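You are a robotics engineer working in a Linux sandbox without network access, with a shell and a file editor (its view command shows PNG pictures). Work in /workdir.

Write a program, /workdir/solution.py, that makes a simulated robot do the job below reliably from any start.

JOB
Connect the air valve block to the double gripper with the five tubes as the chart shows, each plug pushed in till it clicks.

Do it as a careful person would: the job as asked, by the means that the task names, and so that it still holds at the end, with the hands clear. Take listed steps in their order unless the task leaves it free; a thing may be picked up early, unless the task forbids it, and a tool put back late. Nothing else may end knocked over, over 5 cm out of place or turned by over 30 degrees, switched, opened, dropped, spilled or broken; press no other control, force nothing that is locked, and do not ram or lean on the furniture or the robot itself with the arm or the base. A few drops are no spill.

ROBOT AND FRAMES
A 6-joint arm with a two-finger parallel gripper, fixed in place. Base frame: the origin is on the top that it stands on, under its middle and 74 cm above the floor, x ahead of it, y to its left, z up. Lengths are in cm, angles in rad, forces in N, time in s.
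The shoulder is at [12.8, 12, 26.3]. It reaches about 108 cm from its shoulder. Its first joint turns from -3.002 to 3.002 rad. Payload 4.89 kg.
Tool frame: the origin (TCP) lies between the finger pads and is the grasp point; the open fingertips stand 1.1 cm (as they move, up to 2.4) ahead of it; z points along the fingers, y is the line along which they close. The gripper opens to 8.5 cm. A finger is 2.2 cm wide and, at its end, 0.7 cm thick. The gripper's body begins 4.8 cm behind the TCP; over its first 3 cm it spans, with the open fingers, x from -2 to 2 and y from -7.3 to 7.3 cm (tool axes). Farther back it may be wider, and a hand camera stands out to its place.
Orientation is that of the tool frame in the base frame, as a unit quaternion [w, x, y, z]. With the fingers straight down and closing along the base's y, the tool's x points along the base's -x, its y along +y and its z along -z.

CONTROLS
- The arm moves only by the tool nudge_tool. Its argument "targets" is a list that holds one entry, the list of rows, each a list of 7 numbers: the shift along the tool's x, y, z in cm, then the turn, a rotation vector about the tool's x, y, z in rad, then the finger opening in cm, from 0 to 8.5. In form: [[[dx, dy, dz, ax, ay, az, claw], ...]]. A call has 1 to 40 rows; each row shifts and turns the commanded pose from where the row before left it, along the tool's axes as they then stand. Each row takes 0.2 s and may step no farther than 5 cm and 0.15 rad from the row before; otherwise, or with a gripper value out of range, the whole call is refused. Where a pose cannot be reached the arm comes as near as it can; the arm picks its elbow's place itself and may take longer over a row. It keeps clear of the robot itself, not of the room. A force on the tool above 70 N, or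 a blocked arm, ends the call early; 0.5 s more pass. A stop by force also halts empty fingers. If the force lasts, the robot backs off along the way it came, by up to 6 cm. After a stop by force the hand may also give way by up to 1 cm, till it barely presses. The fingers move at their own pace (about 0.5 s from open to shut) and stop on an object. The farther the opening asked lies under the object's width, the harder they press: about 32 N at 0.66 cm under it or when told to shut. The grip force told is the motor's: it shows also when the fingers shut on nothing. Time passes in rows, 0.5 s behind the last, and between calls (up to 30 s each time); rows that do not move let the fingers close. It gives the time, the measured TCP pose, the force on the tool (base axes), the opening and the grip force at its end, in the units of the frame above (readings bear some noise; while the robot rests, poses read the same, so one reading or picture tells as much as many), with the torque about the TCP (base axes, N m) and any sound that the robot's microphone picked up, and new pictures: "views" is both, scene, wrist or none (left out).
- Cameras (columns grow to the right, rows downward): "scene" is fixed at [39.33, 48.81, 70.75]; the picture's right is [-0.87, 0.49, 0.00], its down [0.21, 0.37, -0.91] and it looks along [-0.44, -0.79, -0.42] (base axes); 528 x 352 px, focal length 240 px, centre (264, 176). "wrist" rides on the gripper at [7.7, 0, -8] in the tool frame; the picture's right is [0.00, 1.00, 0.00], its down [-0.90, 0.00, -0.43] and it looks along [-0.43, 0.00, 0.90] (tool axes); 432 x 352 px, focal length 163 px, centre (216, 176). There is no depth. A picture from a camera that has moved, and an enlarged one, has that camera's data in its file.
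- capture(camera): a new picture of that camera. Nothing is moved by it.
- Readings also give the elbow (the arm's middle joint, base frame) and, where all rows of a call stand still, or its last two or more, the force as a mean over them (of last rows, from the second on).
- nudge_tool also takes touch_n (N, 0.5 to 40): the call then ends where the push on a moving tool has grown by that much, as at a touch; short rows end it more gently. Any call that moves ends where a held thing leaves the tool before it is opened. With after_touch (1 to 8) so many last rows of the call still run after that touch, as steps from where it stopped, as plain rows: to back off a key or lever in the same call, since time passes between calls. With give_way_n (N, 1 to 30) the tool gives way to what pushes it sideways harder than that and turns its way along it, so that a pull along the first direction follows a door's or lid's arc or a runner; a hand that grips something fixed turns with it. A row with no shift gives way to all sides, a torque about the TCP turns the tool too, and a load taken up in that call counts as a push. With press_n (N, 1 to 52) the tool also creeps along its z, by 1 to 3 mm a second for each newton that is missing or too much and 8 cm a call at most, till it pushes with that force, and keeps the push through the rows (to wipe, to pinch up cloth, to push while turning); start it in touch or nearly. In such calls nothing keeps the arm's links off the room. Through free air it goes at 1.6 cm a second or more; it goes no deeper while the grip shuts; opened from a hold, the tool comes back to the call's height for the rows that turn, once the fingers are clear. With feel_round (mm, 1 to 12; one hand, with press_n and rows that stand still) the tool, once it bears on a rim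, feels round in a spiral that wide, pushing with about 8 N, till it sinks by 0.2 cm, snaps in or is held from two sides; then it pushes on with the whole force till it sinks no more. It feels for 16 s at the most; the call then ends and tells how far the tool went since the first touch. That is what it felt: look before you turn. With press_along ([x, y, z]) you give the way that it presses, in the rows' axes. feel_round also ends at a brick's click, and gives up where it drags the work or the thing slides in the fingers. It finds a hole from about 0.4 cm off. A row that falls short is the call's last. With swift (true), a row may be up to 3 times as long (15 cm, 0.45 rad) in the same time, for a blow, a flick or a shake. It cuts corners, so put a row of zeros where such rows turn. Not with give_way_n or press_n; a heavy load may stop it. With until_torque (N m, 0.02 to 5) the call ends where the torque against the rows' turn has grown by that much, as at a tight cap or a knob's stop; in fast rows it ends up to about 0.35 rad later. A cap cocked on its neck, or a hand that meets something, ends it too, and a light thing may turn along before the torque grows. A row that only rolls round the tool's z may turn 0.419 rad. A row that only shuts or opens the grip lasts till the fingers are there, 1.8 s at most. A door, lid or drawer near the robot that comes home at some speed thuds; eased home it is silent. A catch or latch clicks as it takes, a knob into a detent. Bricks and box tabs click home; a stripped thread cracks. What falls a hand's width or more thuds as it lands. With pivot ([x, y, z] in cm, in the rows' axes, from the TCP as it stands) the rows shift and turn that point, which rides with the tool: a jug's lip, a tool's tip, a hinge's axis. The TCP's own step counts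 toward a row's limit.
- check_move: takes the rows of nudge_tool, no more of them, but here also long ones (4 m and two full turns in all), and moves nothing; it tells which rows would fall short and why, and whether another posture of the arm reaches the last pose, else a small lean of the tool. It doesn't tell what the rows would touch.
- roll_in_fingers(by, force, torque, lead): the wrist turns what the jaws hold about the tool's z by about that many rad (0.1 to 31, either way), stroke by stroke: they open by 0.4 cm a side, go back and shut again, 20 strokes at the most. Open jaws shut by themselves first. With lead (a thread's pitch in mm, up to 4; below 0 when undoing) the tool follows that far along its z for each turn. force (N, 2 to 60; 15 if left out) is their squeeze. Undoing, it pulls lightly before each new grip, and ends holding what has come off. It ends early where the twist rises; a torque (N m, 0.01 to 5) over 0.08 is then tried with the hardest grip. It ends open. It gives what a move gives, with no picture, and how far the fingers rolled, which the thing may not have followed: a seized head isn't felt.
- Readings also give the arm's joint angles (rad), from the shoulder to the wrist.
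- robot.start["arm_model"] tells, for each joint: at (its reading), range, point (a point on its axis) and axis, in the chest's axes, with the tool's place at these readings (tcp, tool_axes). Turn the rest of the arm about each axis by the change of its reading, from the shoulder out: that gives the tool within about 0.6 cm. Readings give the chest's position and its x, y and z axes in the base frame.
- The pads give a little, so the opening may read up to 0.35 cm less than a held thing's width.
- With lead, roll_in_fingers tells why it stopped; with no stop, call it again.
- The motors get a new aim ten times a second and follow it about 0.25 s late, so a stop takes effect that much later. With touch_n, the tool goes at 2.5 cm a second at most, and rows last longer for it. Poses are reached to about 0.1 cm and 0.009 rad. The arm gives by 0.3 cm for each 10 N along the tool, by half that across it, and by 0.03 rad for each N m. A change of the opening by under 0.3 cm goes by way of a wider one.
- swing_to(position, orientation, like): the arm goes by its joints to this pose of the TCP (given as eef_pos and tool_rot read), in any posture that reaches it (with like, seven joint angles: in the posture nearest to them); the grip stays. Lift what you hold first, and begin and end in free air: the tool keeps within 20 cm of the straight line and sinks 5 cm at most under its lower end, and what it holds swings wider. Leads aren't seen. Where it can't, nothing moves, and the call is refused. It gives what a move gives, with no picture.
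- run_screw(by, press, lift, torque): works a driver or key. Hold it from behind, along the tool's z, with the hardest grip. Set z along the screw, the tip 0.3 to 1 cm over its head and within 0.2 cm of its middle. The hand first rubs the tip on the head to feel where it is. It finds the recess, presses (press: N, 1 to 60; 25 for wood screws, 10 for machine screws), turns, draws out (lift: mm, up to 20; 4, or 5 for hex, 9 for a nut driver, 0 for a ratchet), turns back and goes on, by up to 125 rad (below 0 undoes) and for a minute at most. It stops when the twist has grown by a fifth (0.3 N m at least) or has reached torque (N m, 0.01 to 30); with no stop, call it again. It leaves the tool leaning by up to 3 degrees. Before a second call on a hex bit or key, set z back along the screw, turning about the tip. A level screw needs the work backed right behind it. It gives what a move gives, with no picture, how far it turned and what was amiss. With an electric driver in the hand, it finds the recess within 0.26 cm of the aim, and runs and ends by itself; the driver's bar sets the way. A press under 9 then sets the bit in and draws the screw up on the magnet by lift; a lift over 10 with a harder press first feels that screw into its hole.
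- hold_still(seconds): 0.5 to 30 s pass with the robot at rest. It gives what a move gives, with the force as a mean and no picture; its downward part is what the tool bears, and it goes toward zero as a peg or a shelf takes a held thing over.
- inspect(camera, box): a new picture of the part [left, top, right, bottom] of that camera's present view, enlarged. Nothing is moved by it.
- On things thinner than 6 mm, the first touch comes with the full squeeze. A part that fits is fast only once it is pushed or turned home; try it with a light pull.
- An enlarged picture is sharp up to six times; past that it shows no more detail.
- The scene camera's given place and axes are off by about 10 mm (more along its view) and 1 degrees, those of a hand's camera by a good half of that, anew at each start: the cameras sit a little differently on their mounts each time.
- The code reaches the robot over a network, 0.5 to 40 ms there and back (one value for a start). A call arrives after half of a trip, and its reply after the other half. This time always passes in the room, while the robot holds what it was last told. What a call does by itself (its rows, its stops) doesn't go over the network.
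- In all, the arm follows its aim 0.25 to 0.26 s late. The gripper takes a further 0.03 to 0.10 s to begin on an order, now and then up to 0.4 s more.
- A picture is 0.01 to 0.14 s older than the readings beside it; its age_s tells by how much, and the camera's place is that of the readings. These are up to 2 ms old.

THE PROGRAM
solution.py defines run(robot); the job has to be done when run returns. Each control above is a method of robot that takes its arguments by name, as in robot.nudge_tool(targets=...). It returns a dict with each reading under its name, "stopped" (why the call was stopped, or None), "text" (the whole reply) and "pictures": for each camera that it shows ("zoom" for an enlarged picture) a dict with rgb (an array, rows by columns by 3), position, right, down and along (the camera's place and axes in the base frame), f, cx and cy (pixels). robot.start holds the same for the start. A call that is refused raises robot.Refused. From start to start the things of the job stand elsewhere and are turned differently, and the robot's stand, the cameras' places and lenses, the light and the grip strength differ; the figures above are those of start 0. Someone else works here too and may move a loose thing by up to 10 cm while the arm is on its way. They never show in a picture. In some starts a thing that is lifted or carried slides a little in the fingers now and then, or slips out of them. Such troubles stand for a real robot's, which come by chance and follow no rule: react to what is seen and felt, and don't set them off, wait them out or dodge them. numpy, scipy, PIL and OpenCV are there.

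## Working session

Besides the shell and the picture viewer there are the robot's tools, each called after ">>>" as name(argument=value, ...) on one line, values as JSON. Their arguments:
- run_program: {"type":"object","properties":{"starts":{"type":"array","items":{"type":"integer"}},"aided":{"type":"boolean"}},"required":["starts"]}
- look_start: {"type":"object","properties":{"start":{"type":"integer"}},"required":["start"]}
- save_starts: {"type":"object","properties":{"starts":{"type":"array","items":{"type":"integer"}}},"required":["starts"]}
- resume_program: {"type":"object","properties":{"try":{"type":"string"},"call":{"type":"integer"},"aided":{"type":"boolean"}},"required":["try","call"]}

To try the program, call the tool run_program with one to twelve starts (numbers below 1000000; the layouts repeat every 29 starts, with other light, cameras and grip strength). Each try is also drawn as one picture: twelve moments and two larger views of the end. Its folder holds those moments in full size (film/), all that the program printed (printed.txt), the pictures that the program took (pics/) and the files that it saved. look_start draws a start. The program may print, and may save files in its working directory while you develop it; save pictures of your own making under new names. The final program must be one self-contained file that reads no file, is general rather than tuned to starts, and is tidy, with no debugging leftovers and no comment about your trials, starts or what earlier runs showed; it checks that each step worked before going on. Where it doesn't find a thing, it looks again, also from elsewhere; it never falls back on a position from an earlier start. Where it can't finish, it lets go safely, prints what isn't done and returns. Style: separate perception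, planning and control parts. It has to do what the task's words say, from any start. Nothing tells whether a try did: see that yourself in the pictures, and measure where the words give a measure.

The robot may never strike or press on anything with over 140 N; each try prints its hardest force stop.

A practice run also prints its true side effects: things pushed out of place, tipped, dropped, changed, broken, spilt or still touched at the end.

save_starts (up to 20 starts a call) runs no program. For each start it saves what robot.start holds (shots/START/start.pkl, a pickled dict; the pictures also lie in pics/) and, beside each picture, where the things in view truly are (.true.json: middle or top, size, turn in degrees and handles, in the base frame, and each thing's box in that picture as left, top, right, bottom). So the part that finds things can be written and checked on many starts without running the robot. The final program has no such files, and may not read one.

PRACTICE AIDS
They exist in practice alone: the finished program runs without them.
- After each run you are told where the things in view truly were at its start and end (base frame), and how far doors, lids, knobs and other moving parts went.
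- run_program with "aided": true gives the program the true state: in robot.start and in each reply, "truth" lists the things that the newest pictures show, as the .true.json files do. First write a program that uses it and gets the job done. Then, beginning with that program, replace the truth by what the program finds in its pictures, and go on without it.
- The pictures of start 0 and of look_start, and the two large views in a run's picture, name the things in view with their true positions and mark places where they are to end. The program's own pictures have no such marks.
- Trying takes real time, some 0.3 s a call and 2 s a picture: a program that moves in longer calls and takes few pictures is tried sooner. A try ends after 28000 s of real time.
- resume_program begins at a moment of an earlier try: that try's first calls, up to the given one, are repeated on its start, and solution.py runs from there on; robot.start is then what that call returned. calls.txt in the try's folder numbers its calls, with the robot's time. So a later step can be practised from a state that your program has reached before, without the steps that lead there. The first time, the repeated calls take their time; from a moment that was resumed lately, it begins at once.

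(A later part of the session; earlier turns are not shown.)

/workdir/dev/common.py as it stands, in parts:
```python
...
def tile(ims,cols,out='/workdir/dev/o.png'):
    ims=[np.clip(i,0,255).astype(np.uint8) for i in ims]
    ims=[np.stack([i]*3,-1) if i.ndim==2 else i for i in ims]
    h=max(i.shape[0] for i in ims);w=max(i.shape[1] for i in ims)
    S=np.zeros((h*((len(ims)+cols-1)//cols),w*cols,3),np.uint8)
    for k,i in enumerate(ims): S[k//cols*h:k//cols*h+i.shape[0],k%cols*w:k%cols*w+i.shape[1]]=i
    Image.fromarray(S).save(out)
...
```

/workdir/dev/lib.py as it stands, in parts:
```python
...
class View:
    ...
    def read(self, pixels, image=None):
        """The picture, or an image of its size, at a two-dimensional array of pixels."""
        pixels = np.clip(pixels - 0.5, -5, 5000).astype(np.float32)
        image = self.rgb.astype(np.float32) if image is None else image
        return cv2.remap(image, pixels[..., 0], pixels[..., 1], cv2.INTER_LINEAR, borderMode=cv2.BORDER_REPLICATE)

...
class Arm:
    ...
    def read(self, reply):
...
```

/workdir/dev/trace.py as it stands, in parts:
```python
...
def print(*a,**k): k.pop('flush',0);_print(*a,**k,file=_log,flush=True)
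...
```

>>> run_program(starts=[30,35,12,43,61,33,36,38,39,42,47,77], aided=true)

```text
start 30: the program ran to its end; ended at 1010 s after 500 calls; force stops 0; side effects: none; picture: runs/022_start30/film.png
truly, at the start (base frame, cm): blue air tube middle [42.0, -52.3, 0.4]; blue tube plug middle [42.4, -83.0, 0.7], turned 178.0 degrees; blue tube plug middle [36.9, -22.4, 0.7], turned 25.0 degrees; red air tube middle [40.8, -44.6, 0.3]; red tube plug middle [39.3, -75.1, 0.7], turned 174.0 degrees; red tube plug middle [43.8, -14.1, 0.7], turned 2.0 degrees; green air tube middle [33.4, -43.3, 0.3]; green tube plug middle [27.7, -72.8, 0.7], turned 0.0 degrees; green tube plug middle [39.3, -13.7, 0.7], turned 175.0 degrees; yellow air tube middle [32.4, -37.1, 0.3]; yellow tube plug middle [28.9, -67.3, 0.7], turned 162.0 degrees; yellow tube plug middle [34.8, -6.6, 0.7], turned -2.0 degrees; black air tube middle [35.0, -50.7, 0.4]; black tube plug middle [30.9, -80.6, 0.7], turned -6.0 degrees; black tube plug middle [35.1, -21.0, 0.7], turned -170.0 degrees
truly, at the end (base frame, cm): blue air tube middle [38.2, -52.9, 2.0]; blue tube plug middle [25.4, -38.2, 4.8], turned -86.0 degrees; red air tube middle [38.9, -52.4, 1.8]; red tube plug middle [25.3, -42.4, 4.8], turned 86.0 degrees; green air tube middle [37.7, -45.8, 1.7]; green tube plug middle [25.4, -25.6, 4.8], turned -88.0 degrees; yellow air tube middle [37.7, -44.4, 2.0]; yellow tube plug middle [25.5, -59.8, 4.8], turned -96.0 degrees; yellow tube plug middle [25.4, -34.0, 4.8], turned 86.0 degrees; black air tube middle [39.1, -44.5, 1.8]; black tube plug middle [25.4, -55.6, 4.8], turned -96.0 degrees; black tube plug middle [25.3, -29.8, 4.8], turned -41.0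 degrees
END seated 10 steps 18 calls 500 pics 96 clock 1009.8 real 1027

start 35: the program ran to its end; ended at 877 s after 429 calls; force stops 0; side effects: none; picture: runs/022_start35/film.png
truly, at the start (base frame, cm): blue air tube middle [38.7, -58.4, 0.3]; blue tube plug middle [38.0, -89.2, 0.7], turned -1.0 degrees; blue tube plug middle [39.5, -27.7, 0.7], turned 178.0 degrees; red air tube middle [44.6, -46.4, 0.3]; red tube plug middle [45.3, -77.1, 0.7], turned 3.0 degrees; red tube plug middle [43.7, -15.6, 0.7], turned -180.0 degrees; green air tube middle [30.6, -59.8, 0.3]; green tube plug middle [31.6, -90.5, 0.7], turned 177.0 degrees; green tube plug middle [31.9, -29.2, 0.7], turned -9.0 degrees; yellow air tube middle [43.6, -43.0, 0.5]; yellow tube plug middle [40.2, -72.6, 0.7], turned -178.0 degrees; yellow tube plug middle [48.3, -13.8, 0.7], turned 12.0 degrees; black air tube middle [32.8, -52.3, 0.3]; black tube plug middle [29.4, -82.7, 0.7], turned -6.0 degrees; black tube plug middle [34.8, -21.8, 0.7], turned 176.0 degrees; air line chart middle [9.8, -76.7, 13.3], turned 89.0 degrees
truly, at the end (base frame, cm): blue air tube middle [43.4, -54.6, 1.7]; blue tube plug middle [30.4, -72.4, 4.8], turned -67.0 degrees; blue tube plug middle [30.4, -38.2, 4.8], turned -88.0 degrees; red air tube middle [43.5, -50.5, 1.8]; red tube plug middle [30.3, -42.4, 4.8], turned 78.0 degrees; green air tube middle [35.4, -46.7, 1.7]; green tube plug middle [30.4, -64.0, 4.8], turned -89.0 degrees; green tube plug middle [30.3, -25.6, 4.8], turned 91.0 degrees; yellow air tube middle [45.0, -46.0, 1.7]; yellow tube plug middle [30.3, -59.8, 4.8], turned 94.0 degrees; yellow tube plug middle [30.3, -34.0, 4.8], turned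 81.0 degrees; black air tube middle [36.6, -47.3, 1.8]; black tube plug middle [30.4, -55.6, 4.8], turned 95.0 degrees; black tube plug middle [30.3, -29.8, 4.8], turned 101.0 degrees
END seated 10 steps 13 calls 429 pics 78 clock 876.6 real 866

start 12: the program ran to its end; ended at 715 s after 361 calls; force stops 0; side effects: none; picture: runs/022_start12/film.png
truly, at the start (base frame, cm): blue air tube middle [44.2, -38.3, 0.3]; blue tube plug middle [43.8, -69.1, 0.7], turned -1.0 degrees; blue tube plug middle [44.6, -7.6, 0.7], turned 0.0 degrees; red air tube middle [41.6, -27.3, 0.3]; red tube plug middle [39.0, -58.0, 0.7], turned -4.0 degrees; red tube plug middle [43.7, 3.3, 0.7], turned 175.0 degrees; green air tube middle [36.2, -41.7, 0.3]; green tube plug middle [35.6, -12.2, 0.7], turned -164.0 degrees; yellow air tube middle [35.9, -27.8, 0.4]; yellow tube plug middle [33.9, -55.6, 0.7], turned -154.0 degrees; yellow tube plug middle [38.6, 0.6, 0.7], turned 19.0 degrees; black air tube middle [28.6, -38.2, 0.3]; black tube plug middle [27.6, -7.4, 0.7], turned 2.0 degrees
truly, at the end (base frame, cm): blue air tube middle [38.2, -43.5, 1.9]; blue tube plug middle [25.3, -28.2, 4.8], turned -90.0 degrees; red air tube middle [37.1, -39.5, 2.2]; red tube plug middle [25.3, -32.4, 4.8], turned 81.0 degrees; green air tube middle [37.3, -36.5, 1.7]; green tube plug middle [25.3, -54.0, 4.8], turned 94.0 degrees; green tube plug middle [25.3, -15.6, 4.8], turned 82.0 degrees; yellow air tube middle [38.5, -32.4, 2.0]; yellow tube plug middle [25.3, -49.8, 4.8], turned 92.0 degrees; yellow tube plug middle [25.4, -24.0, 4.8], turned 91.0 degrees; black air tube middle [29.5, -30.9, 2.0]; black tube plug middle [25.4, -45.6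, 4.8], turned 93.0 degrees; black tube plug middle [25.3, -19.8, 4.8], turned 90.0 degrees
END seated 10 steps 10 calls 361 pics 66 clock 715.4 real 682

start 43: the program ran to its end; ended at 1082 s after 529 calls; force stops 0; side effects: none; picture: runs/022_start43/film.png
truly, at the start (base frame, cm): blue air tube middle [43.5, -45.5, 0.3]; blue tube plug middle [47.3, -15.0, 0.7], turned 173.0 degrees; red air tube middle [47.9, -25.7, 0.3]; red tube plug middle [45.1, -56.2, 0.7], turned 4.0 degrees; red tube plug middle [49.0, 5.1, 0.7], turned 176.0 degrees; green air tube middle [45.0, -39.3, 0.4]; green tube plug middle [40.7, -8.8, 0.7], turned -173.0 degrees; yellow air tube middle [34.8, -28.6, 0.3]; yellow tube plug middle [37.3, -59.2, 0.7], turned 5.0 degrees; yellow tube plug middle [32.0, 2.0, 0.7], turned -175.0 degrees; black air tube middle [31.1, -42.2, 0.3]; black tube plug middle [32.4, -11.4, 0.7], turned -2.0 degrees
truly, at the end (base frame, cm): blue air tube middle [43.4, -38.1, 1.8]; blue tube plug middle [30.3, -23.2, 4.8], turned -80.0 degrees; red air tube middle [43.2, -35.5, 2.1]; red tube plug middle [30.4, -27.4, 4.8], turned 86.0 degrees; green air tube middle [42.2, -28.7, 1.7]; green tube plug middle [30.3, -10.6, 4.8], turned -83.0 degrees; yellow air tube middle [41.8, -27.4, 2.0]; yellow tube plug middle [30.4, -44.8, 4.8], turned -94.0 degrees; yellow tube plug middle [30.3, -19.0, 4.8], turned -90.0 degrees; black air tube middle [42.6, -28.2, 1.7]; black tube plug middle [30.3, -40.6, 4.8], turned 90.0 degrees; black tube plug middle [30.3, -14.8, 4.8], turned 86.0 degrees
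END seated 10 steps 17 calls 529 pics 95 clock 1082.1 real 1136

start 61: the program ran to its end; ended at 1149 s after 535 calls; force stops 0; side effects: none; picture: runs/022_start61/film.png
truly, at the start (base frame, cm): blue air tube middle [43.3, -40.4, 0.3]; blue tube plug middle [44.0, -71.2, 0.7], turned 1.0 degrees; blue tube plug middle [42.7, -9.7, 0.7], turned -179.0 degrees; red air tube middle [40.5, -33.3, 0.3]; red tube plug middle [40.9, -64.0, 0.7], turned 1.0 degrees; red tube plug middle [40.1, -2.6, 0.7], turned -180.0 degrees; green air tube middle [35.6, -43.9, 0.3]; green tube plug middle [34.1, -74.6, 0.7], turned -1.0 degrees; green tube plug middle [37.2, -13.2, 0.7], turned -3.0 degrees; yellow air tube middle [29.7, -21.6, 0.3]; yellow tube plug middle [32.2, -52.3, 0.7], turned 5.0 degrees; yellow tube plug middle [26.8, 9.0, 0.7], turned -175.0 degrees; black air tube middle [25.6, -36.7, 0.3]; black tube plug middle [26.8, -67.4, 0.7], turned 4.0 degrees; black tube plug middle [24.4, -5.9, 0.7], turned 2.0 degrees; air line chart middle [0.2, -58.4, 13.3], turned 98.0 degrees
truly, at the end (base frame, cm): blue air tube middle [38.4, -43.0, 2.0]; blue tube plug middle [25.4, -62.4, 4.8], turned -95.0 degrees; blue tube plug middle [25.3, -28.2, 4.8], turned -68.0 degrees; red air tube middle [37.1, -40.8, 2.0]; red tube plug middle [25.4, -58.2, 4.8], turned 102.0 degrees; red tube plug middle [25.4, -32.4, 4.8], turned 91.0 degrees; green air tube middle [37.5, -36.9, 1.8]; green tube plug middle [25.3, -54.0, 4.8], turned -118.0 degrees; green tube plug middle [25.4, -15.6, 4.8], turned -89.0 degrees; yellow air tube middle [32.1, -32.2, 1.9]; yellow tube plug middle [25.3, -49.8, 4.8], turned -98.0 degrees; yellow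 tube plug middle [25.3, -24.0, 4.8], turned -85.0 degrees; black air tube middle [38.2, -30.3, 1.7]; black tube plug middle [25.4, -45.6, 4.8], turned 101.0 degrees; black tube plug middle [25.3, -19.8, 4.8], turned 89.0 degrees
END seated 9 steps 21 calls 535 pics 108 clock 1149.4 real 1029

start 33: the program ran to its end; ended at 773 s after 387 calls; force stops 0; side effects: none; picture: runs/022_start33/film.png
truly, at the start (base frame, cm): blue air tube middle [46.2, -46.6, 0.4]; blue tube plug middle [44.9, -77.1, 0.7], turned -178.0 degrees; blue tube plug middle [45.7, -16.2, 0.7], turned 8.0 degrees; red air tube middle [46.0, -36.0, 0.4]; red tube plug middle [45.4, -66.6, 0.7], turned -179.0 degrees; red tube plug middle [47.2, -5.4, 0.7], turned 2.0 degrees; green air tube middle [41.7, -43.8, 0.3]; green tube plug middle [41.6, -74.6, 0.7], turned 1.0 degrees; green tube plug middle [41.8, -13.1, 0.7], turned 0.0 degrees; yellow air tube middle [45.9, -33.8, 0.3]; yellow tube plug middle [49.2, -64.4, 0.7], turned 3.0 degrees; yellow tube plug middle [42.1, -3.3, 0.7], turned -174.0 degrees; black air tube middle [35.0, -42.3, 0.3]; black tube plug middle [36.3, -73.1, 0.7], turned 4.0 degrees; black tube plug middle [33.7, -11.6, 0.7], turned 3.0 degrees
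truly, at the end (base frame, cm): blue air tube middle [43.7, -49.0, 1.8]; blue tube plug middle [30.3, -33.2, 4.8], turned 57.0 degrees; red air tube middle [41.7, -44.0, 2.2]; red tube plug middle [30.3, -37.4, 4.8], turned 66.0 degrees; green air tube middle [42.4, -39.9, 1.7]; green tube plug middle [30.3, -20.6, 4.8], turned 23.0 degrees; yellow air tube middle [45.1, -40.7, 1.9]; yellow tube plug middle [30.4, -54.8, 4.8], turned -102.0 degrees; yellow tube plug middle [30.3, -29.0, 4.8], turned -4.0 degrees; black air tube middle [37.3, -39.7, 2.0]; black tube plug middle [30.3, -50.6, 4.8], turned 79.0 degrees; black tube plug middle [30.3, -24.8, 4.8], turned 90.0 degrees
END seated 10 steps 11 calls 387 pics 72 clock 772.5 real 766

start 36: the program ran to its end; ended at 983 s after 487 calls; force stops 0; side effects: none; picture: runs/022_start36/film.png
truly, at the start (base frame, cm): blue air tube middle [41.9, -57.5, 0.3]; blue tube plug middle [43.7, -26.8, 0.7], turned 177.0 degrees; red air tube middle [36.4, -34.8, 0.3]; red tube plug middle [39.8, -65.0, 0.7], turned -173.0 degrees; red tube plug middle [33.6, -4.5, 0.7], turned 5.0 degrees; green air tube middle [36.1, -51.0, 0.5]; green tube plug middle [31.5, -20.6, 0.7], turned -168.0 degrees; yellow air tube middle [31.6, -41.5, 0.4]; yellow tube plug middle [36.2, -11.1, 0.7], turned 162.0 degrees; black air tube middle [33.0, -54.1, 0.3]; black tube plug middle [30.7, -23.5, 0.7], turned 178.0 degrees
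truly, at the end (base frame, cm): blue air tube middle [38.8, -55.8, 1.7]; blue tube plug middle [25.3, -38.2, 4.8], turned 71.0 degrees; red air tube middle [37.3, -51.5, 1.8]; red tube plug middle [25.2, -42.4, 4.8], turned -89.0 degrees; green air tube middle [37.4, -46.1, 1.7]; green tube plug middle [25.3, -64.0, 4.8], turned 91.0 degrees; green tube plug middle [25.2, -25.6, 4.8], turned 76.0 degrees; yellow air tube middle [35.3, -42.3, 1.7]; yellow tube plug middle [25.2, -59.8, 4.8], turned -91.0 degrees; yellow tube plug middle [25.2, -34.0, 4.8], turned 86.0 degrees; black air tube middle [37.1, -42.3, 2.0]; black tube plug middle [25.2, -55.6, 4.8], turned -97.0 degrees; black tube plug middle [25.3, -29.8, 4.8], turned 90.0 degrees
END seated 10 steps 19 calls 487 pics 101 clock 982.9 real 989

start 38: the program ran to its end; ended at 858 s after 428 calls; force stops 0; side effects: none; picture: runs/022_start38/film.png
truly, at the start (base frame, cm): blue air tube middle [47.9, -50.1, 0.4]; blue tube plug middle [47.5, -80.8, 0.7], turned -2.0 degrees; blue tube plug middle [44.2, -19.8, 0.7], turned -167.0 degrees; red air tube middle [45.5, -45.3, 0.3]; red tube plug middle [45.9, -75.8, 0.7], turned 178.0 degrees; red tube plug middle [47.3, -14.8, 0.7], turned -1.0 degrees; green air tube middle [44.1, -38.0, 0.3]; green tube plug middle [42.4, -68.7, 0.7], turned 177.0 degrees; green tube plug middle [45.9, -7.3, 0.7], turned -6.0 degrees; yellow air tube middle [31.3, -39.1, 0.3]; yellow tube plug middle [31.7, -69.8, 0.7], turned 1.0 degrees; yellow tube plug middle [30.7, -8.4, 0.7], turned -179.0 degrees; black air tube middle [36.6, -48.3, 0.3]; black tube plug middle [38.0, -79.0, 0.7], turned 4.0 degrees; black tube plug middle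 [35.3, -17.5, 0.7], turned 3.0 degrees
truly, at the end (base frame, cm): blue air tube middle [43.4, -48.3, 1.9]; blue tube plug middle [30.3, -67.4, 4.8], turned 91.0 degrees; blue tube plug middle [30.3, -33.2, 4.8], turned 90.0 degrees; red air tube middle [44.3, -47.1, 1.9]; red tube plug middle [30.3, -63.2, 4.8], turned 90.0 degrees; red tube plug middle [30.3, -37.4, 4.8], turned -69.0 degrees; green air tube middle [42.2, -38.2, 1.6]; green tube plug middle [30.3, -59.0, 4.8], turned 117.0 degrees; green tube plug middle [30.4, -20.6, 4.8], turned 71.0 degrees; yellow air tube middle [35.9, -40.1, 1.6]; yellow tube plug middle [30.3, -54.8, 4.8], turned -91.0 degrees; yellow tube plug middle [30.3, -29.0, 4.8], turned 89.0 degrees; black air tube middle [42.7, -42.5, 1.7]; black tube plug middle [30.3, -50.6, 4.8], turned 90.0 degrees; black tube plug middle [30.3, -24.8, 4.8], turned -81.0 degrees
END seated 10 steps 13 calls 428 pics 78 clock 858.0 real 854

start 39: the program ran to its end; ended at 797 s after 391 calls; force stops 0; side effects: none; picture: runs/022_start39/film.png
truly, at the start (base frame, cm): blue air tube middle [48.5, -52.9, 0.4]; blue tube plug middle [50.3, -83.5, 0.7], turned -174.0 degrees; blue tube plug middle [46.8, -22.3, 0.7], turned 15.0 degrees; red air tube middle [45.2, -43.4, 0.4]; red tube plug middle [42.7, -73.8, 0.7], turned 165.0 degrees; red tube plug middle [48.1, -13.0, 0.7], turned 4.0 degrees; green air tube middle [43.0, -51.1, 0.3]; green tube plug middle [43.8, -81.8, 0.7], turned 179.0 degrees; green tube plug middle [42.5, -20.3, 0.7], turned 1.0 degrees; yellow air tube middle [39.1, -41.5, 0.3]; yellow tube plug middle [38.5, -72.2, 0.7], turned -1.0 degrees; yellow tube plug middle [39.4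, -10.7, 0.7], turned 179.0 degrees; black air tube middle [31.9, -46.1, 0.3]; black tube plug middle [34.2, -76.8, 0.7], turned 6.0 degrees; black tube plug middle [29.6, -15.4, 0.7], turned 4.0 degrees; air line chart middle [-0.9, -66.7, 13.3], turned 79.0 degrees
truly, at the end (base frame, cm): blue air tube middle [43.1, -53.5, 2.1]; blue tube plug middle [30.3, -38.2, 4.8], turned 107.0 degrees; red air tube middle [40.7, -48.4, 2.3]; red tube plug middle [30.3, -42.4, 4.8], turned 88.0 degrees; green air tube middle [42.8, -45.4, 1.8]; green tube plug middle [30.3, -25.6, 4.8], turned -87.0 degrees; yellow air tube middle [41.8, -42.8, 2.1]; yellow tube plug middle [30.3, -59.8, 4.8], turned -92.0 degrees; yellow tube plug middle [30.3, -34.0, 4.8], turned 92.0 degrees; black air tube middle [34.7, -43.3, 1.6]; black tube plug middle [30.4, -55.6, 4.8], turned -90.0 degrees; black tube plug middle [30.3, -29.8, 4.8], turned 90.0 degrees
END seated 10 steps 11 calls 391 pics 74 clock 797.2 real 806

start 42: the program ran to its end; ended at 1058 s after 501 calls; force stops 0; side effects: none; picture: runs/022_start42/film.png
truly, at the start (base frame, cm): blue air tube middle [57.2, -20.8, 0.4]; blue tube plug middle [81.4, -39.5, 0.7], turned 52.0 degrees; blue tube plug middle [33.7, -2.0, 0.7], turned -152.0 degrees; red air tube middle [47.4, -9.8, 0.3]; red tube plug middle [65.8, -34.4, 0.7], turned -144.0 degrees; red tube plug middle [29.2, 15.0, 0.7], turned 34.0 degrees; green air tube middle [56.6, -12.2, 0.3]; green tube plug middle [78.6, -33.7, 0.7], turned 46.0 degrees; green tube plug middle [36.3, 10.7, 0.7], turned -148.0 degrees; yellow air tube middle [35.8, -5.6, 0.3]; yellow tube plug middle [58.1, -26.7, 0.7], turned 46.0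 degrees; yellow tube plug middle [13.5, 15.6, 0.7], turned -134.0 degrees; black air tube middle [48.7, -3.8, 0.4]; black tube plug middle [65.6, -28.8, 0.7], turned 40.0 degrees; black tube plug middle [30.8, 20.4, 0.7], turned -132.0 degrees
truly, at the end (base frame, cm): blue air tube middle [59.6, -12.1, 1.8]; blue tube plug middle [37.9, -9.0, 4.8], turned -45.0 degrees; red air tube middle [57.3, -10.3, 2.0]; red tube plug middle [40.8, -12.1, 4.8], turned 132.0 degrees; green air tube middle [52.8, -6.2, 2.2]; green tube plug middle [56.1, -27.3, 4.8], turned 146.0 degrees; green tube plug middle [28.9, -0.2, 4.7], turned 124.0 degrees; yellow air tube middle [55.5, -7.5, 2.1]; yellow tube plug middle [53.1, -24.4, 4.8], turned 141.0 degrees; yellow tube plug middle [34.9, -6.1, 4.8], turned 133.0 degrees; black air tube middle [53.3, -7.2, 2.3]; black tube plug middle [50.2, -21.4, 4.8], turned 136.0 degrees; black tube plug middle [31.9, -3.2, 4.8], turned -43.0 degrees
END seated 10 steps 19 calls 501 pics 101 clock 1057.6 real 1081

start 47: the program ran to its end; ended at 927 s after 470 calls; force stops 0; side effects: none; picture: runs/022_start47/film.png
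truly, at the start (base frame, cm): blue air tube middle [33.3, -62.0, 0.5]; blue tube plug middle [33.8, -91.9, 0.7], turned 9.0 degrees; blue tube plug middle [27.1, -33.1, 0.7], turned -168.0 degrees; red air tube middle [41.3, -49.0, 0.3]; red tube plug middle [39.4, -79.7, 0.7], turned -3.0 degrees; red tube plug middle [43.3, -18.3, 0.7], turned 176.0 degrees; green air tube middle [36.9, -55.3, 0.3]; green tube plug middle [38.3, -86.0, 0.7], turned 3.0 degrees; green tube plug middle [35.4, -24.6, 0.7], turned 3.0 degrees; yellow air tube middle [31.3, -37.1, 0.3]; yellow tube plug middle [27.4, -67.3, 0.7], turned 9.0 degrees; yellow tube plug middle [35.0, -6.8, 0.7], turned 173.0 degrees; black air tube middle [26.7, -44.8, 0.3]; black tube plug middle [29.6, -75.3, 0.7], turned -175.0 degrees; black tube plug middle [23.7, -14.2, 0.7], turned 13.0 degrees
truly, at the end (base frame, cm): blue air tube middle [36.9, -52.4, 1.6]; blue tube plug middle [25.3, -72.4, 4.8], turned 93.0 degrees; blue tube plug middle [25.4, -38.2, 4.8], turned -82.0 degrees; red air tube middle [39.9, -53.3, 1.8]; red tube plug middle [25.3, -68.2, 4.8], turned -94.0 degrees; red tube plug middle [25.4, -42.4, 4.8], turned -68.0 degrees; green air tube middle [36.4, -47.9, 1.8]; green tube plug middle [25.4, -64.0, 4.8], turned -119.0 degrees; green tube plug middle [25.3, -25.6, 4.8], turned -86.0 degrees; yellow air tube middle [38.2, -49.5, 2.2]; yellow tube plug middle [25.4, -59.8, 4.8], turned -114.0 degrees; yellow tube plug middle [25.3, -34.0, 4.8], turned 88.0 degrees; black air tube middle [33.5, -36.7, 1.8]; black tube plug middle [25.3, -55.6, 4.8], turned -94.0 degrees; black tube plug middle [25.3, -29.8, 4.8], turned 88.0 degrees
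END seated 10 steps 15 calls 470 pics 84 clock 927.4 real 941

start 77: the program ran to its end; ended at 829 s after 411 calls; force stops 0; side effects: none; picture: runs/022_start77/film.png
truly, at the start (base frame, cm): blue air tube middle [46.1, -43.1, 0.4]; blue tube plug middle [46.0, -73.6, 0.7], turned 179.0 degrees; blue tube plug middle [45.7, -13.1, 0.7], turned -17.0 degrees; red air tube middle [46.8, -32.8, 0.3]; red tube plug middle [44.4, -63.2, 0.7], turned 4.0 degrees; red tube plug middle [49.3, -2.4, 0.7], turned 175.0 degrees; green air tube middle [40.2, -43.8, 0.3]; green tube plug middle [39.4, -74.4, 0.7], turned 2.0 degrees; green tube plug middle [40.6, -13.1, 0.7], turned 178.0 degrees; yellow air tube middle [36.2, -30.3, 0.3]; yellow tube plug middle [30.4, -60.3, 0.7], turned -17.0 degrees; yellow tube plug middle [36.9, 0.3, 0.7], turned -177.0 degrees; black air tube middle [35.3, -45.5, 0.3]; black tube plug middle [35.0, -76.3, 0.7], turned 1.0 degrees; black tube plug middle [35.7, -14.8, 0.7], turned -1.0 degrees; air line chart middle [5.2, -64.1, 13.3], turned 90.0 degrees
truly, at the end (base frame, cm): blue air tube middle [44.0, -45.0, 1.9]; blue tube plug middle [30.4, -62.4, 4.8], turned 96.0 degrees; blue tube plug middle [30.3, -28.2, 4.8], turned -86.0 degrees; red air tube middle [42.4, -39.7, 2.0]; red tube plug middle [30.3, -58.2, 4.8], turned 126.0 degrees; red tube plug middle [30.3, -32.4, 4.8], turned 57.0 degrees; green air tube middle [42.5, -36.2, 1.5]; green tube plug middle [30.3, -54.0, 4.8], turned 93.0 degrees; green tube plug middle [30.4, -15.6, 4.8], turned -87.0 degrees; yellow air tube middle [43.1, -37.4, 1.8]; yellow tube plug middle [30.4, -49.8, 4.8], turned 90.0 degrees; yellow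 tube plug middle [30.3, -24.0, 4.8], turned 90.0 degrees; black air tube middle [40.4, -31.1, 2.0]; black tube plug middle [30.3, -45.6, 4.8], turned -92.0 degrees; black tube plug middle [30.3, -19.8, 4.8], turned 90.0 degrees
END seated 10 steps 12 calls 411 pics 73 clock 828.8 real 828
```

```bash
cd /workdir; cp -r src src_022; python3 dev/brief.py 022_start61 022_start30 022_start43 022_start36 022_start42 022_start47 | cut -c1-220
```

```text
##### 022_start61
1 [32] black0 @[ 2.27 -27.94] -1.57 move to[14, -28]
2 [50] yellow0 @[ 7.73 -13.04] -1.57 connect G(-1 0.25 0.0 0.55 2.0)
3 [80] red0 @[ 16.45 -24.56] -1.57 connect
4 [114] green1 @[12.68 25.41] 1.57 connect G(1 0.62 -0.2 0.33 2.6)
5 [148] black0 @[ 13.97 -27.44] -1.40 connect
6 [179] blue1 @[18.23 28.88] 1.57 connect
7 [212] blue0 @[ 19.52 -31.7 ] -1.75 connect    SHORT [-0.07  0.23 -0.78 -0.   -0.   -0.01] [ 0.2 -0.8  0
8 [243] green0 @[ 9.81 -30.86] -1.57 connect
9 [275] red1 @[15.86 34.38] 1.57 connect
10 [312] black1 @[-1.89 37.15] 1.92 connect G(1 0.62 -0.1 0.42 2.6)
11 [345] yellow1 @[ 2.92 44.04] 1.57 move G(1 -0.50 -0.2 0.33 2.6) { [351] row 6: touch} to[10, 40]
12 [363] yellow1 @[10.11 39.38] 1.40 move to[12, 31]
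13 [384] yellow1 @[ 9.71 34.87] 0.87 connect G(1 0.62 -0.3 0.26 2.6) check black0 
14 [417] black0 @[-4.07 1.68] 3.14 drag at[6, -7] to[15, -18] !not shut on the black tube.
15 [431] black0 @[ 1.88 -7.58] 3.14 connect !not shut on the black plug.
16 [447] black0 @[ 1.73 -7.39] 3.14 move to[18, -26] { [455] row 1: touch} !lifting was cut short. { [456] row 1: touch}
17 [464] black0 @[-3.97 1.69] 3.14 drag at[8, -7] to[15, -16] { [470] row 2: touch} !lifting was cut short.
18 [480] black0 @[ 1.73 -7.39] 3.14 move !not shut on the black plug.
19 [498] black0 @[ 1.73 -7.39] 3.14 move G(-1 0.25 -0.1 0.42 2.6) { [506] row 6: touch} !met something.
20 [513] black0 @[ 1.73 -7.39] 3.14 move G(-1 0.50 -0.1 0.42 2.6) !not shut on the black plug.
21 [530] black0 @[ 1.73 -7.39] 3.14 drag at[5, -8] to[6, -23] to[6, -23] { [532] row 10: touch} !met something. !the black tube is not connected to port 5 of the v
##### 022_start30
1 [35] blue1 @[12.49 26.2 ] 1.92 move G(-1 0.00 -0.4 0.20 1.5 COLLAR) !there is no place to lay the plug for port 2 of th
2 [56] black1 @[10.41 27.79] 1.75 move G(-1 0.00 0.0 0.40 1.5 STEM) to[7, 31]
3 [76] yellow0 @[ 4.46 -17.97] -1.92 connect G(-1 0.25 -0.3 0.26 2.6)
4 [111] red0 @[ 14.77 -25.71] -1.75 connect | unseen ['green0']
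5 [147] blue1 @[12.59 26.3 ] 1.92 move | unseen ['green0'] G(-1 -0.25 -0.1 0.42 1.7) to[16, 28]
6 [168] blue1 @[15.46 27.04] 1.57 connect | unseen ['green0'] G(1 0.62 0.0 0.55 1.7)
7 [200] black0 @[ 6.34 -31.55] -1.75 connect | unseen ['green0']
8 [231] green1 @[14.47 34.88] 1.40 connect | unseen ['green0'] G(1 0.62 -0.2 0.33 2.6)    SHORT [-0.6   0.1  -0.41 -0.    0.    0.  ] [-0.1 -0.8 -0
9 [263] blue0 @[ 17.75 -33.24] -1.57 connect | unseen ['green0']
10 [298] red1 @[19.13 33.69] 1.40 connect | unseen ['green0']
11 [329] yellow1 @[10.01 40.77] 1.40 connect | unseen ['green0']
12 [361] black1 @[ 5.55 33.19] 1.92 connect | unseen ['green0'] G(1 0.62 -0.2 0.33 2.6)
13 [396] green0 drag | unseen ['green0'] at[9, -11] to[7, 9] { [400] row 6: touch} !met something.
14 [407] green0 drag | unseen ['green0'] at[9, -11] to[15, -3] { [411] row 6: touch} !met something.
15 [418] green0 drag | unseen ['green0'] at[9, -11] to[7, 9] { [424] row 6: touch} { [430] row 3: touch} !a move was stopped in row 3: the force on the tool { [432] row 9: touch}
16 [440] green0 @[ 2.33 -22.63] -2.09 drag at[6, -16] to[7, -19] to[7, -19]
17 [458] green0 @[ 5.85 -26.65] -1.75 connect { [464] row 6: touch} !met something.
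18 [471] green0 @[ 5.85 -26.65] -1.75 connect G(-1 0.25 -0.1 0.42 2.6) check  
##### 022_start43
1 [32] yellow1 @[ 2.48 35.67] 1.75 move G(1 0.50 -0.1 0.42 2.6) to[6, 35]
2 [53] blue1 @[17.45 18.47] 1.40 move G(-1 0.00 0.0 0.40 1.1 COLLAR) to[16, 32]
3 [70] black1 @[ 2.73 22.28] 1.57 move G(1 0.00 -0.4 0.20 1.5 COLLAR) to[8, 38]
4 [91] black0 @[ 2.04 -19.36] -1.75 move G(-1 0.00 -0.4 0.20 1.5 COLLAR) to[16, -35]
5 [109] red0 @[ 15.57 -21.79] -1.75 connect G(-1 0.25 0.2 0.33 1.7)
6 [143] yellow0 @[ 7.74 -24.32] -1.40 connect
7 [178] blue0 @[ 12.7 -25.55] -1.75 connect G(-1 0.25 0.0 0.55 1.7)
8 [210] black1 @[ 7.94 22.73] 1.57 connect G(1 0.62 0.2 0.33 2.6)
9 [243] green1 @[11.31 24.82] 1.75 connect G(1 0.62 -0.1 0.42 2.6)
10 [279] green0 @[ 18.34 -30.41] -1.40 connect    SHORT [-0.28  0.12 -0.92 -0.01 -0.01 -0.01] [-0.7 -0.6  0
11 [315] red1 @[19.34 33.29] 1.57 connect
12 [349] blue1 @[16.36 30.47] 1.57 connect G(1 0.62 -0.1 0.42 2.6)
13 [384] black0 @[ 15.67 -34.72] -1.57 connect
14 [416] yellow1 @[ 5.95 36.02] 1.22 move to[7, 40]
15 [437] yellow1 @[ 6.7 39.09] 1.57 move to[7, 34]
16 [460] yellow1 @[ 6.15 33.39] 1.57 connect G(1 0.62 -0.1 0.42 2.6) { [478] row 10: touch} feel to[5, 38] { [491] row 11: touch} !the plug has not clicked into port 3 of the grippe
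17 [499] yellow1 @[ 5.06 34.23] 1.57 connect G(1 0.62 -0.1 0.42 2.6) check  
##### 022_start36
1 [32] black1 @[ 6.34 25.06] 1.57 move G(-1 0.00 0.0 0.40 1.5 COLLAR) to[15, 29]
2 [51] red0 @[ 15.41 -15.46] -1.40 move G(-1 0.00 0.0 0.40 1.1 COLLAR) to[19, -25]
3 [71] blue1 @[19.33 21.59] 1.57 connect
4 [105] yellow0 @[ 3.17 -22.34] -1.75 connect G(-1 0.25 -0.3 0.26 2.6)
5 [137] black0 @[ 10.31 -27.64] -1.40 connect { [155] row 11: touch} {(-0.25 -0N) [156] row 3: it sank and bears again, or is held} feel
6 [171] green1 @[ 8.92 27.99] 1.57 connect G(1 0.62 0.2 0.33 1.7)
7 [205] red0 @[ 19.03 -27.44] -1.57 connect
8 [238] green0 @[ 15.56 -30.46] -1.57 connect G(-1 0.25 0.3 0.26 2.6) { [246] row 6: touch}
9 [274] blue0 @[ 15.96 -38.05] -1.57 connect !there is no free way for the arm.
10 [282] yellow1 @[12.19 39.43] 1.40 connect G(1 0.62 0.1 0.42 2.6)
11 [315] red1 @[10.11 31.8 ] 1.57 connect G(1 0.62 -0.2 0.33 2.6)
12 [349] black1 @[17.39 40.23] 1.22 connect G(1 0.62 -0.2 0.33 2.6)
13 [384] blue0 @[ 15.95 -38.1 ] -1.57 connect !there is no free way for the arm.
14 [392] blue0 @[ 15.95 -37.8 ] -1.57 move to[19, -37]
15 [414] blue0 @[ 18.83 -37.55] -1.57 connect !there is no free way for the arm.
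16 [422] blue0 @[ 18.73 -37.7 ] -1.57 connect !there is no free way for the arm.
17 [430] blue0 @[ 18.83 -37.7 ] -1.57 move !there is no free way for the arm.
18 [438] blue0 @[ 18.83 -37.55] -1.57 drag at[19, -34] to[15, -34] to[15, -34]
19 [455] blue0 @[ 14.67 -37.6 ] -1.57 connect check  
##### 022_start42
1 [32] blue1 @[ 2.77 18.32] 1.40 move G(1 0.25 -0.4 0.20 1.5 STEM) to[7, 17]
2 [52] blue1 @[ 6.94 16.24] 1.22 connect G(1 0.62 -0.2 0.33 2.6)
3 [83] yellow0 @[ 2.67 -15.51] -1.57 move G(-1 0.00 -0.4 0.20 1.5 COLLAR) to[18, -25]
4 [101] black0 @[ 6.79 -23.08] -1.75 move G(-1 -0.25 0.0 0.24 1.7) to[15, -28]
5 [124] green1 @[13.58 25.61] 1.40 connect !the green plug does not lie free.
6 [132] red0 @[ 2.77 -26.5 ] -1.75 connect to[20, -25]
7 [151] red0 @[ 20.91 -24.56] -1.22 connect
8 [184] yellow0 @[ 17.64 -27.19] -1.57 connect G(-1 0.25 0.0 0.55 2.0)
9 [217] green1 @[13.58 25.61] 1.40 connect !the green plug does not lie free.
10 [225] green1 @[13.58 25.61] 1.40 move !the green plug does not lie free.
11 [233] black1 @[16.2 31.7] 1.22 connect G(1 0.62 -0.2 0.33 2.6)
12 [265] black0 @[ 15.21 -27.59] -1.40 connect
13 [298] green0 @[ 12.19 -35.12] -1.57 connect G(-1 0.25 0.0 0.55 2.0)
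14 [330] red1 @[11.79 33.24] 1.40 connect G(1 0.62 -0.3 0.26 2.6) { [336] row 6: touch}
15 [363] blue0 @[ 10.11 -41.76] -1.57 connect
16 [399] yellow1 @[ 2.48 31.31] 1.57 move G(1 0.50 -0.2 0.33 2.6) { [405] row 6: touch} to[7, 30]
17 [417] yellow1 @[ 6.94 31.61] 1.57 connect G(1 0.62 0.0 0.24 1.7)
18 [448] green1 @[13.18 25.01] 1.75 drag at[14, 21] to[16, 23] to[16, 23]
19 [468] green1 @[15.36 27.29] 1.75 connect check  
##### 022_start47
1 [32] blue1 @[ 2.67 15.47] 1.75 move G(1 0.20 -0.4 0.16 2.0) to[6, 26]
2 [52] yellow0 @[ 2.67 -17.97] -1.57 move G(-1 0.00 -0.4 0.20 1.1 STEM) to[11, -30]
3 [72] green1 @[10.9 24.02] 1.57 connect G(1 0.62 -0.2 0.33 2.6) { [78] row 6: touch}
4 [106] black0 @[ 4.95 -25.85] -1.40 connect G(-1 0.25 -0.2 0.33 2.6)
5 [143] blue1 @[ 6.83 27.09] 1.57 connect G(1 0.62 0.0 0.55 2.0) { [151] row 5: touch} !met something.
6 [158] yellow0 @[ 11.39 -27.24] -1.57 connect G(-1 0.25 0.0 0.55 2.0)
7 [191] blue1 @[ 6.83 27.09] 1.57 connect G(1 0.62 -0.1 0.42 2.6)
8 [222] red0 @[ 14.86 -29.97] -1.75 connect    SHORT [-0.61 -0.28 -0.36 -0.   -0.01  0.01] [ 0.1 -0.4 -0 G(1 0.62 0.1 0.42 1.7)
9 [258] red1 @[18.73 29.72] 1.40 connect
10 [289] black1 @[-3.98 1.73] 3.14 drag at[6, 11] to[12, 28] { [298] row 2: touch} !a move was stopped in row 2: the force on the tool
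11 [308] green0 @[ 12.98 -30.81] -1.57 connect
12 [343] blue0 @[ 9.41 -32.7 ] -1.57 connect
13 [380] black1 @[-3.88 1.73] 3.14 drag at[6, 17] to[6, 28]
14 [401] yellow1 @[ 9.91 33.73] 1.40 connect G(1 0.62 0.1 0.42 2.6)
15 [437] black1 @[-2.79 35.86] 1.92 connect G(1 0.62 -0.1 0.42 2.6) check  
```

```bash
cd /workdir; python3 dev/brief.py 022_start35 022_start12 022_start33 022_start38 022_start39 022_start77 | grep -E "####|!|\{|SLID|SHORT|STEM|COLLAR|drag|feel" | cut -c1-200; cat > dev/inhand.py <<'E'
import sys,re,glob,collections,numpy as np
np.set_printoptions(precision=2,suppress=True)
R=collections.defaultdict(list)
for f in sum((glob.glob(f'/workdir/runs/{r}_*/trace.txt') for r in sys.argv[1:]),[]):
    for part in open(f).read().split('== step ')[1:]:
        g=re.search(r'grasp .*G\((\S+) (\S+) (\S+) (\S+)',part);m=re.search(r'inhand \[(.*?)\] (\S+)',part)
        if g and m: R[g.group(1),g.group(4)].append([*map(float,m.group(1).split()),float(m.group(2)),'feel_for' in part,'push_home  -> True' in part])
for k in sorted(R): A=np.array(R[k]);print(k,len(A),'mean',A.mean(0),'max',np.abs(A[:,:3]).max(0),'tilt',A[:,3].min())
E
python3 dev/inhand.py 022
```

```text
##### 022_start35
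1 [32] green1 @[ 2.27 19.31] 1.40 move G(1 0.25 -0.4 0.20 1.5 STEM) { [38] row 6: touch} to[8, 29]
2 [50] black1 @[ 5.45 26.9 ] 1.57 move { [58] row 6: touch} to[6, 34]
3 [73] blue1 @[ 9.91 20.8 ] 1.57 connect G(1 0.62 -0.3 0.26 2.6) { [79] row 6: touch}
7 [205] black0 @[ 1.24 -27.39] -1.75 move G(-1 -0.25 -0.2 0.33 2.6) to[16, -28] { [218] row 16: touch}
##### 022_start12
4 [129] blue1 @[19.97 30.86] 1.57 connect G(1 0.62 -0.3 0.26 2.6) { [137] row 6: touch}
##### 022_start33
6 [181] green0 @[ 11.99 -30.12] -1.57 connect    SHORT [-0.33 -0.04 -0.66 -0.   -0.   -0.  ] [-0.2 -1.1 -0
##### 022_start38
1 [32] yellow0 @[ 2.07 -25.36] -1.57 move G(-1 -0.50 -0.1 0.42 1.7) to[6, -28] { [42] row 16: touch}
9 [253] blue0 @[ 18.53 -29.92] -1.57 connect G(-1 0.25 0.0 0.55 1.7) { [261] row 6: touch}
##### 022_start39
##### 022_start77
3 [86] green1 @[11. 25.51] 1.57 connect G(1 0.62 -0.3 0.26 2.6) { [93] row 6: touch}
5 [151] yellow0 @[ 1.19 -20.85] -1.75 drag at[3, -13] to[20, -19] to[20, -19]
('-1', '0.26') 5 mean [ 0.    0.04  0.02 90.    0.    1.  ] max [0.09 0.06 0.07] tilt 90.0
('-1', '0.33') 5 mean [-0.01  0.01  0.02 90.    0.    1.  ] max [0.05 0.06 0.13] tilt 90.0
('-1', '0.42') 4 mean [ 0.02 -0.    0.07 90.    0.    1.  ] max [0.07 0.04 0.11] tilt 90.0
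('-1', '0.55') 45 mean [-0.    0.01  0.02 90.    0.02  1.  ] max [0.13 0.07 0.14] tilt 89.0
('1', '0.24') 1 mean [-0.01 -0.04 -0.08 90.    0.    1.  ] max [0.01 0.04 0.08] tilt 90.0
('1', '0.26') 6 mean [ 0.04 -0.02  0.04 90.67  0.    1.  ] max [0.13 0.04 0.1 ] tilt 90.0
('1', '0.33') 11 mean [-0.01 -0.01  0.04 90.    0.    1.  ] max [0.08 0.04 0.11] tilt 89.0
('1', '0.42') 18 mean [-0.   -0.02  0.03 89.78  0.06  0.94] max [0.13 0.09 0.14] tilt 88.0
('1', '0.55') 26 mean [ 0.01 -0.01  0.03 90.23  0.    1.  ] max [0.09 0.09 0.13] tilt 89.0
```

```bash
cd /workdir; grep -n "inspect" runs/022_start61/calls.txt | awk '{print $1,$2}' | sed -n 78,90p | tr '\n' ';'; ls runs/022_start61/pics | grep png | sed -n 78,90p | tr '\n' ' '; echo; grep -A14 "== step 16 " runs/022_start43/trace.txt | cut -c1-250; grep -A8 "== step 5 " runs/022_start36/trace.txt | cut -c1-250;  grep -A4 "== step 5 " runs/022_start47/trace.txt | cut -c1-250; grep -A4 "== step 17 " runs/022_start30/trace.txt | cut -c1-250; grep -A4 "== step 9 " runs/022_start36/trace.txt | cut -c1-250
```

```text
411:411 875.7;413:413 878.0;415:415 881.0;417:417 884.0;427:427 910.7;429:429 913.7;431:431 916.7;433:433 921.7;443:443 937.5;445:445 940.5;447:447 943.4;449:449 948.8;460:460 976.7;439_zoom.png 454_zoom.png 456_zoom.png 458_zoom.png 460_zoom.png 462_zoom.png 472_zoom.png 474_zoom.png 477_zoom.png 479_zoom.png 489_zoom.png 491_zoom.png 493_zoom.png 
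== step 16 [460 926s] yellow1 @[ 6.15 33.39] 1.57 connect | unseen []
   grasp yellow1 @[ 6.32 33.4 ] 1.50 G(1 0.62 -0.1 0.42 2.6) [ 6.44 32.03  2.85 -1.64  0.62 -0.1 ]
[470 948s] close_on  -> None w 1.37 F [ 0.07 -0.21 -0.02]
   inhand [-0.01  0.05 -0.11] 88 w 1.33 [-0.03 -0.08 -0.22]
     [478] stopped in row 10: the force on the tool changed by as much as was asked; the commanded po
(-0.00 3N)[479 985s] feel_for_hole  -> None w 1.33 F [7.66 0.09 0.86]
(-0.46 8N)(-0.54 11N)(-1.02 7N)(-1.21 7N)(-1.57 5N)(-1.68 10N)(-1.67 16N)(-1.67 26N)[487 994s] push_home  -> False w 1.33 F [31.86  2.37 -7.93]
(2.70 0N)[488 996s] laying_pose  -> [ 5.   37.64  2.86 -1.57  0.62  0.  ] 
     [491] stopped in row 11: the force on the tool changed by as much as was asked; the commanded po
Trying again: the plug has not clicked into port 3 of the gripper.
== step 17 [499 1024s] yellow1 @[ 5.06 34.23] 1.57 connect | unseen []
   grasp yellow1 @[ 5.19 34.15] 1.49 G(1 0.62 -0.1 0.42 2.6) [ 5.3  32.78  2.85 -1.65  0.62 -0.1 ]
[508 1044s] close_on  -> None w 1.37 F [0.2  0.34 0.25]
   inhand [-0.11  0.02  0.09] 90 w 1.37 [ 0.03 -0.22  0.01]
(-0.81 3N)(-0.91 5N)(-1.01 9N)(-1.23 9N)     [519]  heard: snap
== step 5 [137 290s] black0 @[ 10.31 -27.64] -1.40 connect | unseen []
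   grasp black0 @[ 10.21 -27.62] -1.49 G(-1 0.25 0.0 0.55 2.6) [ 10.15 -26.87   2.74  -1.49  -0.25   0.  ]
[146 312s] close_on  -> None w 1.36 F [0.21 0.02 0.13]
   inhand [-0.02  0.   -0.03] 90 w 1.36 [-0.06 -0.33 -0.28]
     [155] stopped in row 11: the force on the tool changed by as much as was asked; the commanded po
(-0.25 -0N)     [156] stopped in row 3: it sank and bears again, or is held from two sides; the commanded pose i
[156 338s] feel_for_hole  -> None w 1.36 F [ 4.67 -1.12  1.87]
(-0.90 5N)(-0.90 6N)(-0.96 11N)     [159]  heard: snap
(-1.34 9N)(-1.35 -2N)(-1.34 -6N)(-1.33 -9N)[163 346s] stands_pull  -> True w 1.36 F [-3.5 -0.7  0. ]
== step 5 [143 300s] blue1 @[ 6.83 27.09] 1.57 connect | unseen []
   grasp blue1 @[ 6.76 27.07] 1.61 G(1 0.62 0.0 0.55 2.0) [ 6.81 25.72  2.73 -1.53  0.62  0.  ]
     [151] stopped in row 5: the force on the tool changed by as much as was asked; the commanded pos
Trying again: the fingers have met something on the way down.
== step 6 [158 329s] yellow0 @[ 11.39 -27.24] -1.57 connect | unseen []
== step 17 [458 922s] green0 @[  5.85 -26.65] -1.75 connect | unseen []
   grasp green0 @[  5.92 -26.64] -1.79 G(-1 0.25 0.0 0.55 2.6) [  6.08 -25.91   2.74  -1.79  -0.25   0.  ]
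     [464] stopped in row 6: the force on the tool changed by as much as was asked; the commanded pos
Trying again: the fingers have met something on the way down.
== step 18 [471 951s] green0 @[  5.85 -26.65] -1.75 connect | unseen []
== step 9 [274 547s] blue0 @[ 15.96 -38.05] -1.57 connect | unseen []
   grasp blue0 @[ 16.   -37.91] -1.65 G(-1 0.25 0.0 0.55 2.6) [ 16.06 -37.17   2.74  -1.65  -0.25   0.  ]
Trying again: there is no free way for the arm.
== step 10 [282 566s] yellow1 @[12.19 39.43] 1.40 connect | unseen []
   grasp yellow1 @[12.19 39.4 ] 1.42 G(1 0.62 0.1 0.42 2.6) [11.77 38.09  2.85 -1.73  0.62  0.1 ]
```

```bash
cd /workdir; cat > dev/pc.py <<'E'
from common import *
def picfile(run,call):
    L=[int(l.split()[0]) for l in open(f'/workdir/runs/{run}/calls.txt') if 'inspect' in l]
    F=sorted(glob.glob(f'/workdir/runs/{run}/pics/*_zoom.png'),key=lambda f:int(f.split('/')[-1].split('_')[0]))
    assert len(L)==len(F),(len(L),len(F));return F[min(range(len(L)),key=lambda i:abs(L[i]-call))]
if __name__=='__main__':
    a=sys.argv[1:];tile([np.array(Image.open(picfile(r,int(c))).convert('RGB')) for r,c in zip(a[::2],a[1::2])],2 if len(a)<=8 else 3)
E
grep inspect runs/022_start61/calls.txt | awk '$1>400 && $1<420' | tr '\n' ';'; python3 dev/pc.py 022_start61 409 022_start42 127 022_start47 145 022_start30 460; python3 -c "
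from PIL import Image;print(Image.open('/workdir/dev/o.png').size)"
```

```text
409 872.8 s inspect;411 875.7 s inspect;413 878.0 s inspect;415 881.0 s inspect;417 884.0 s inspect;(864, 704)
```

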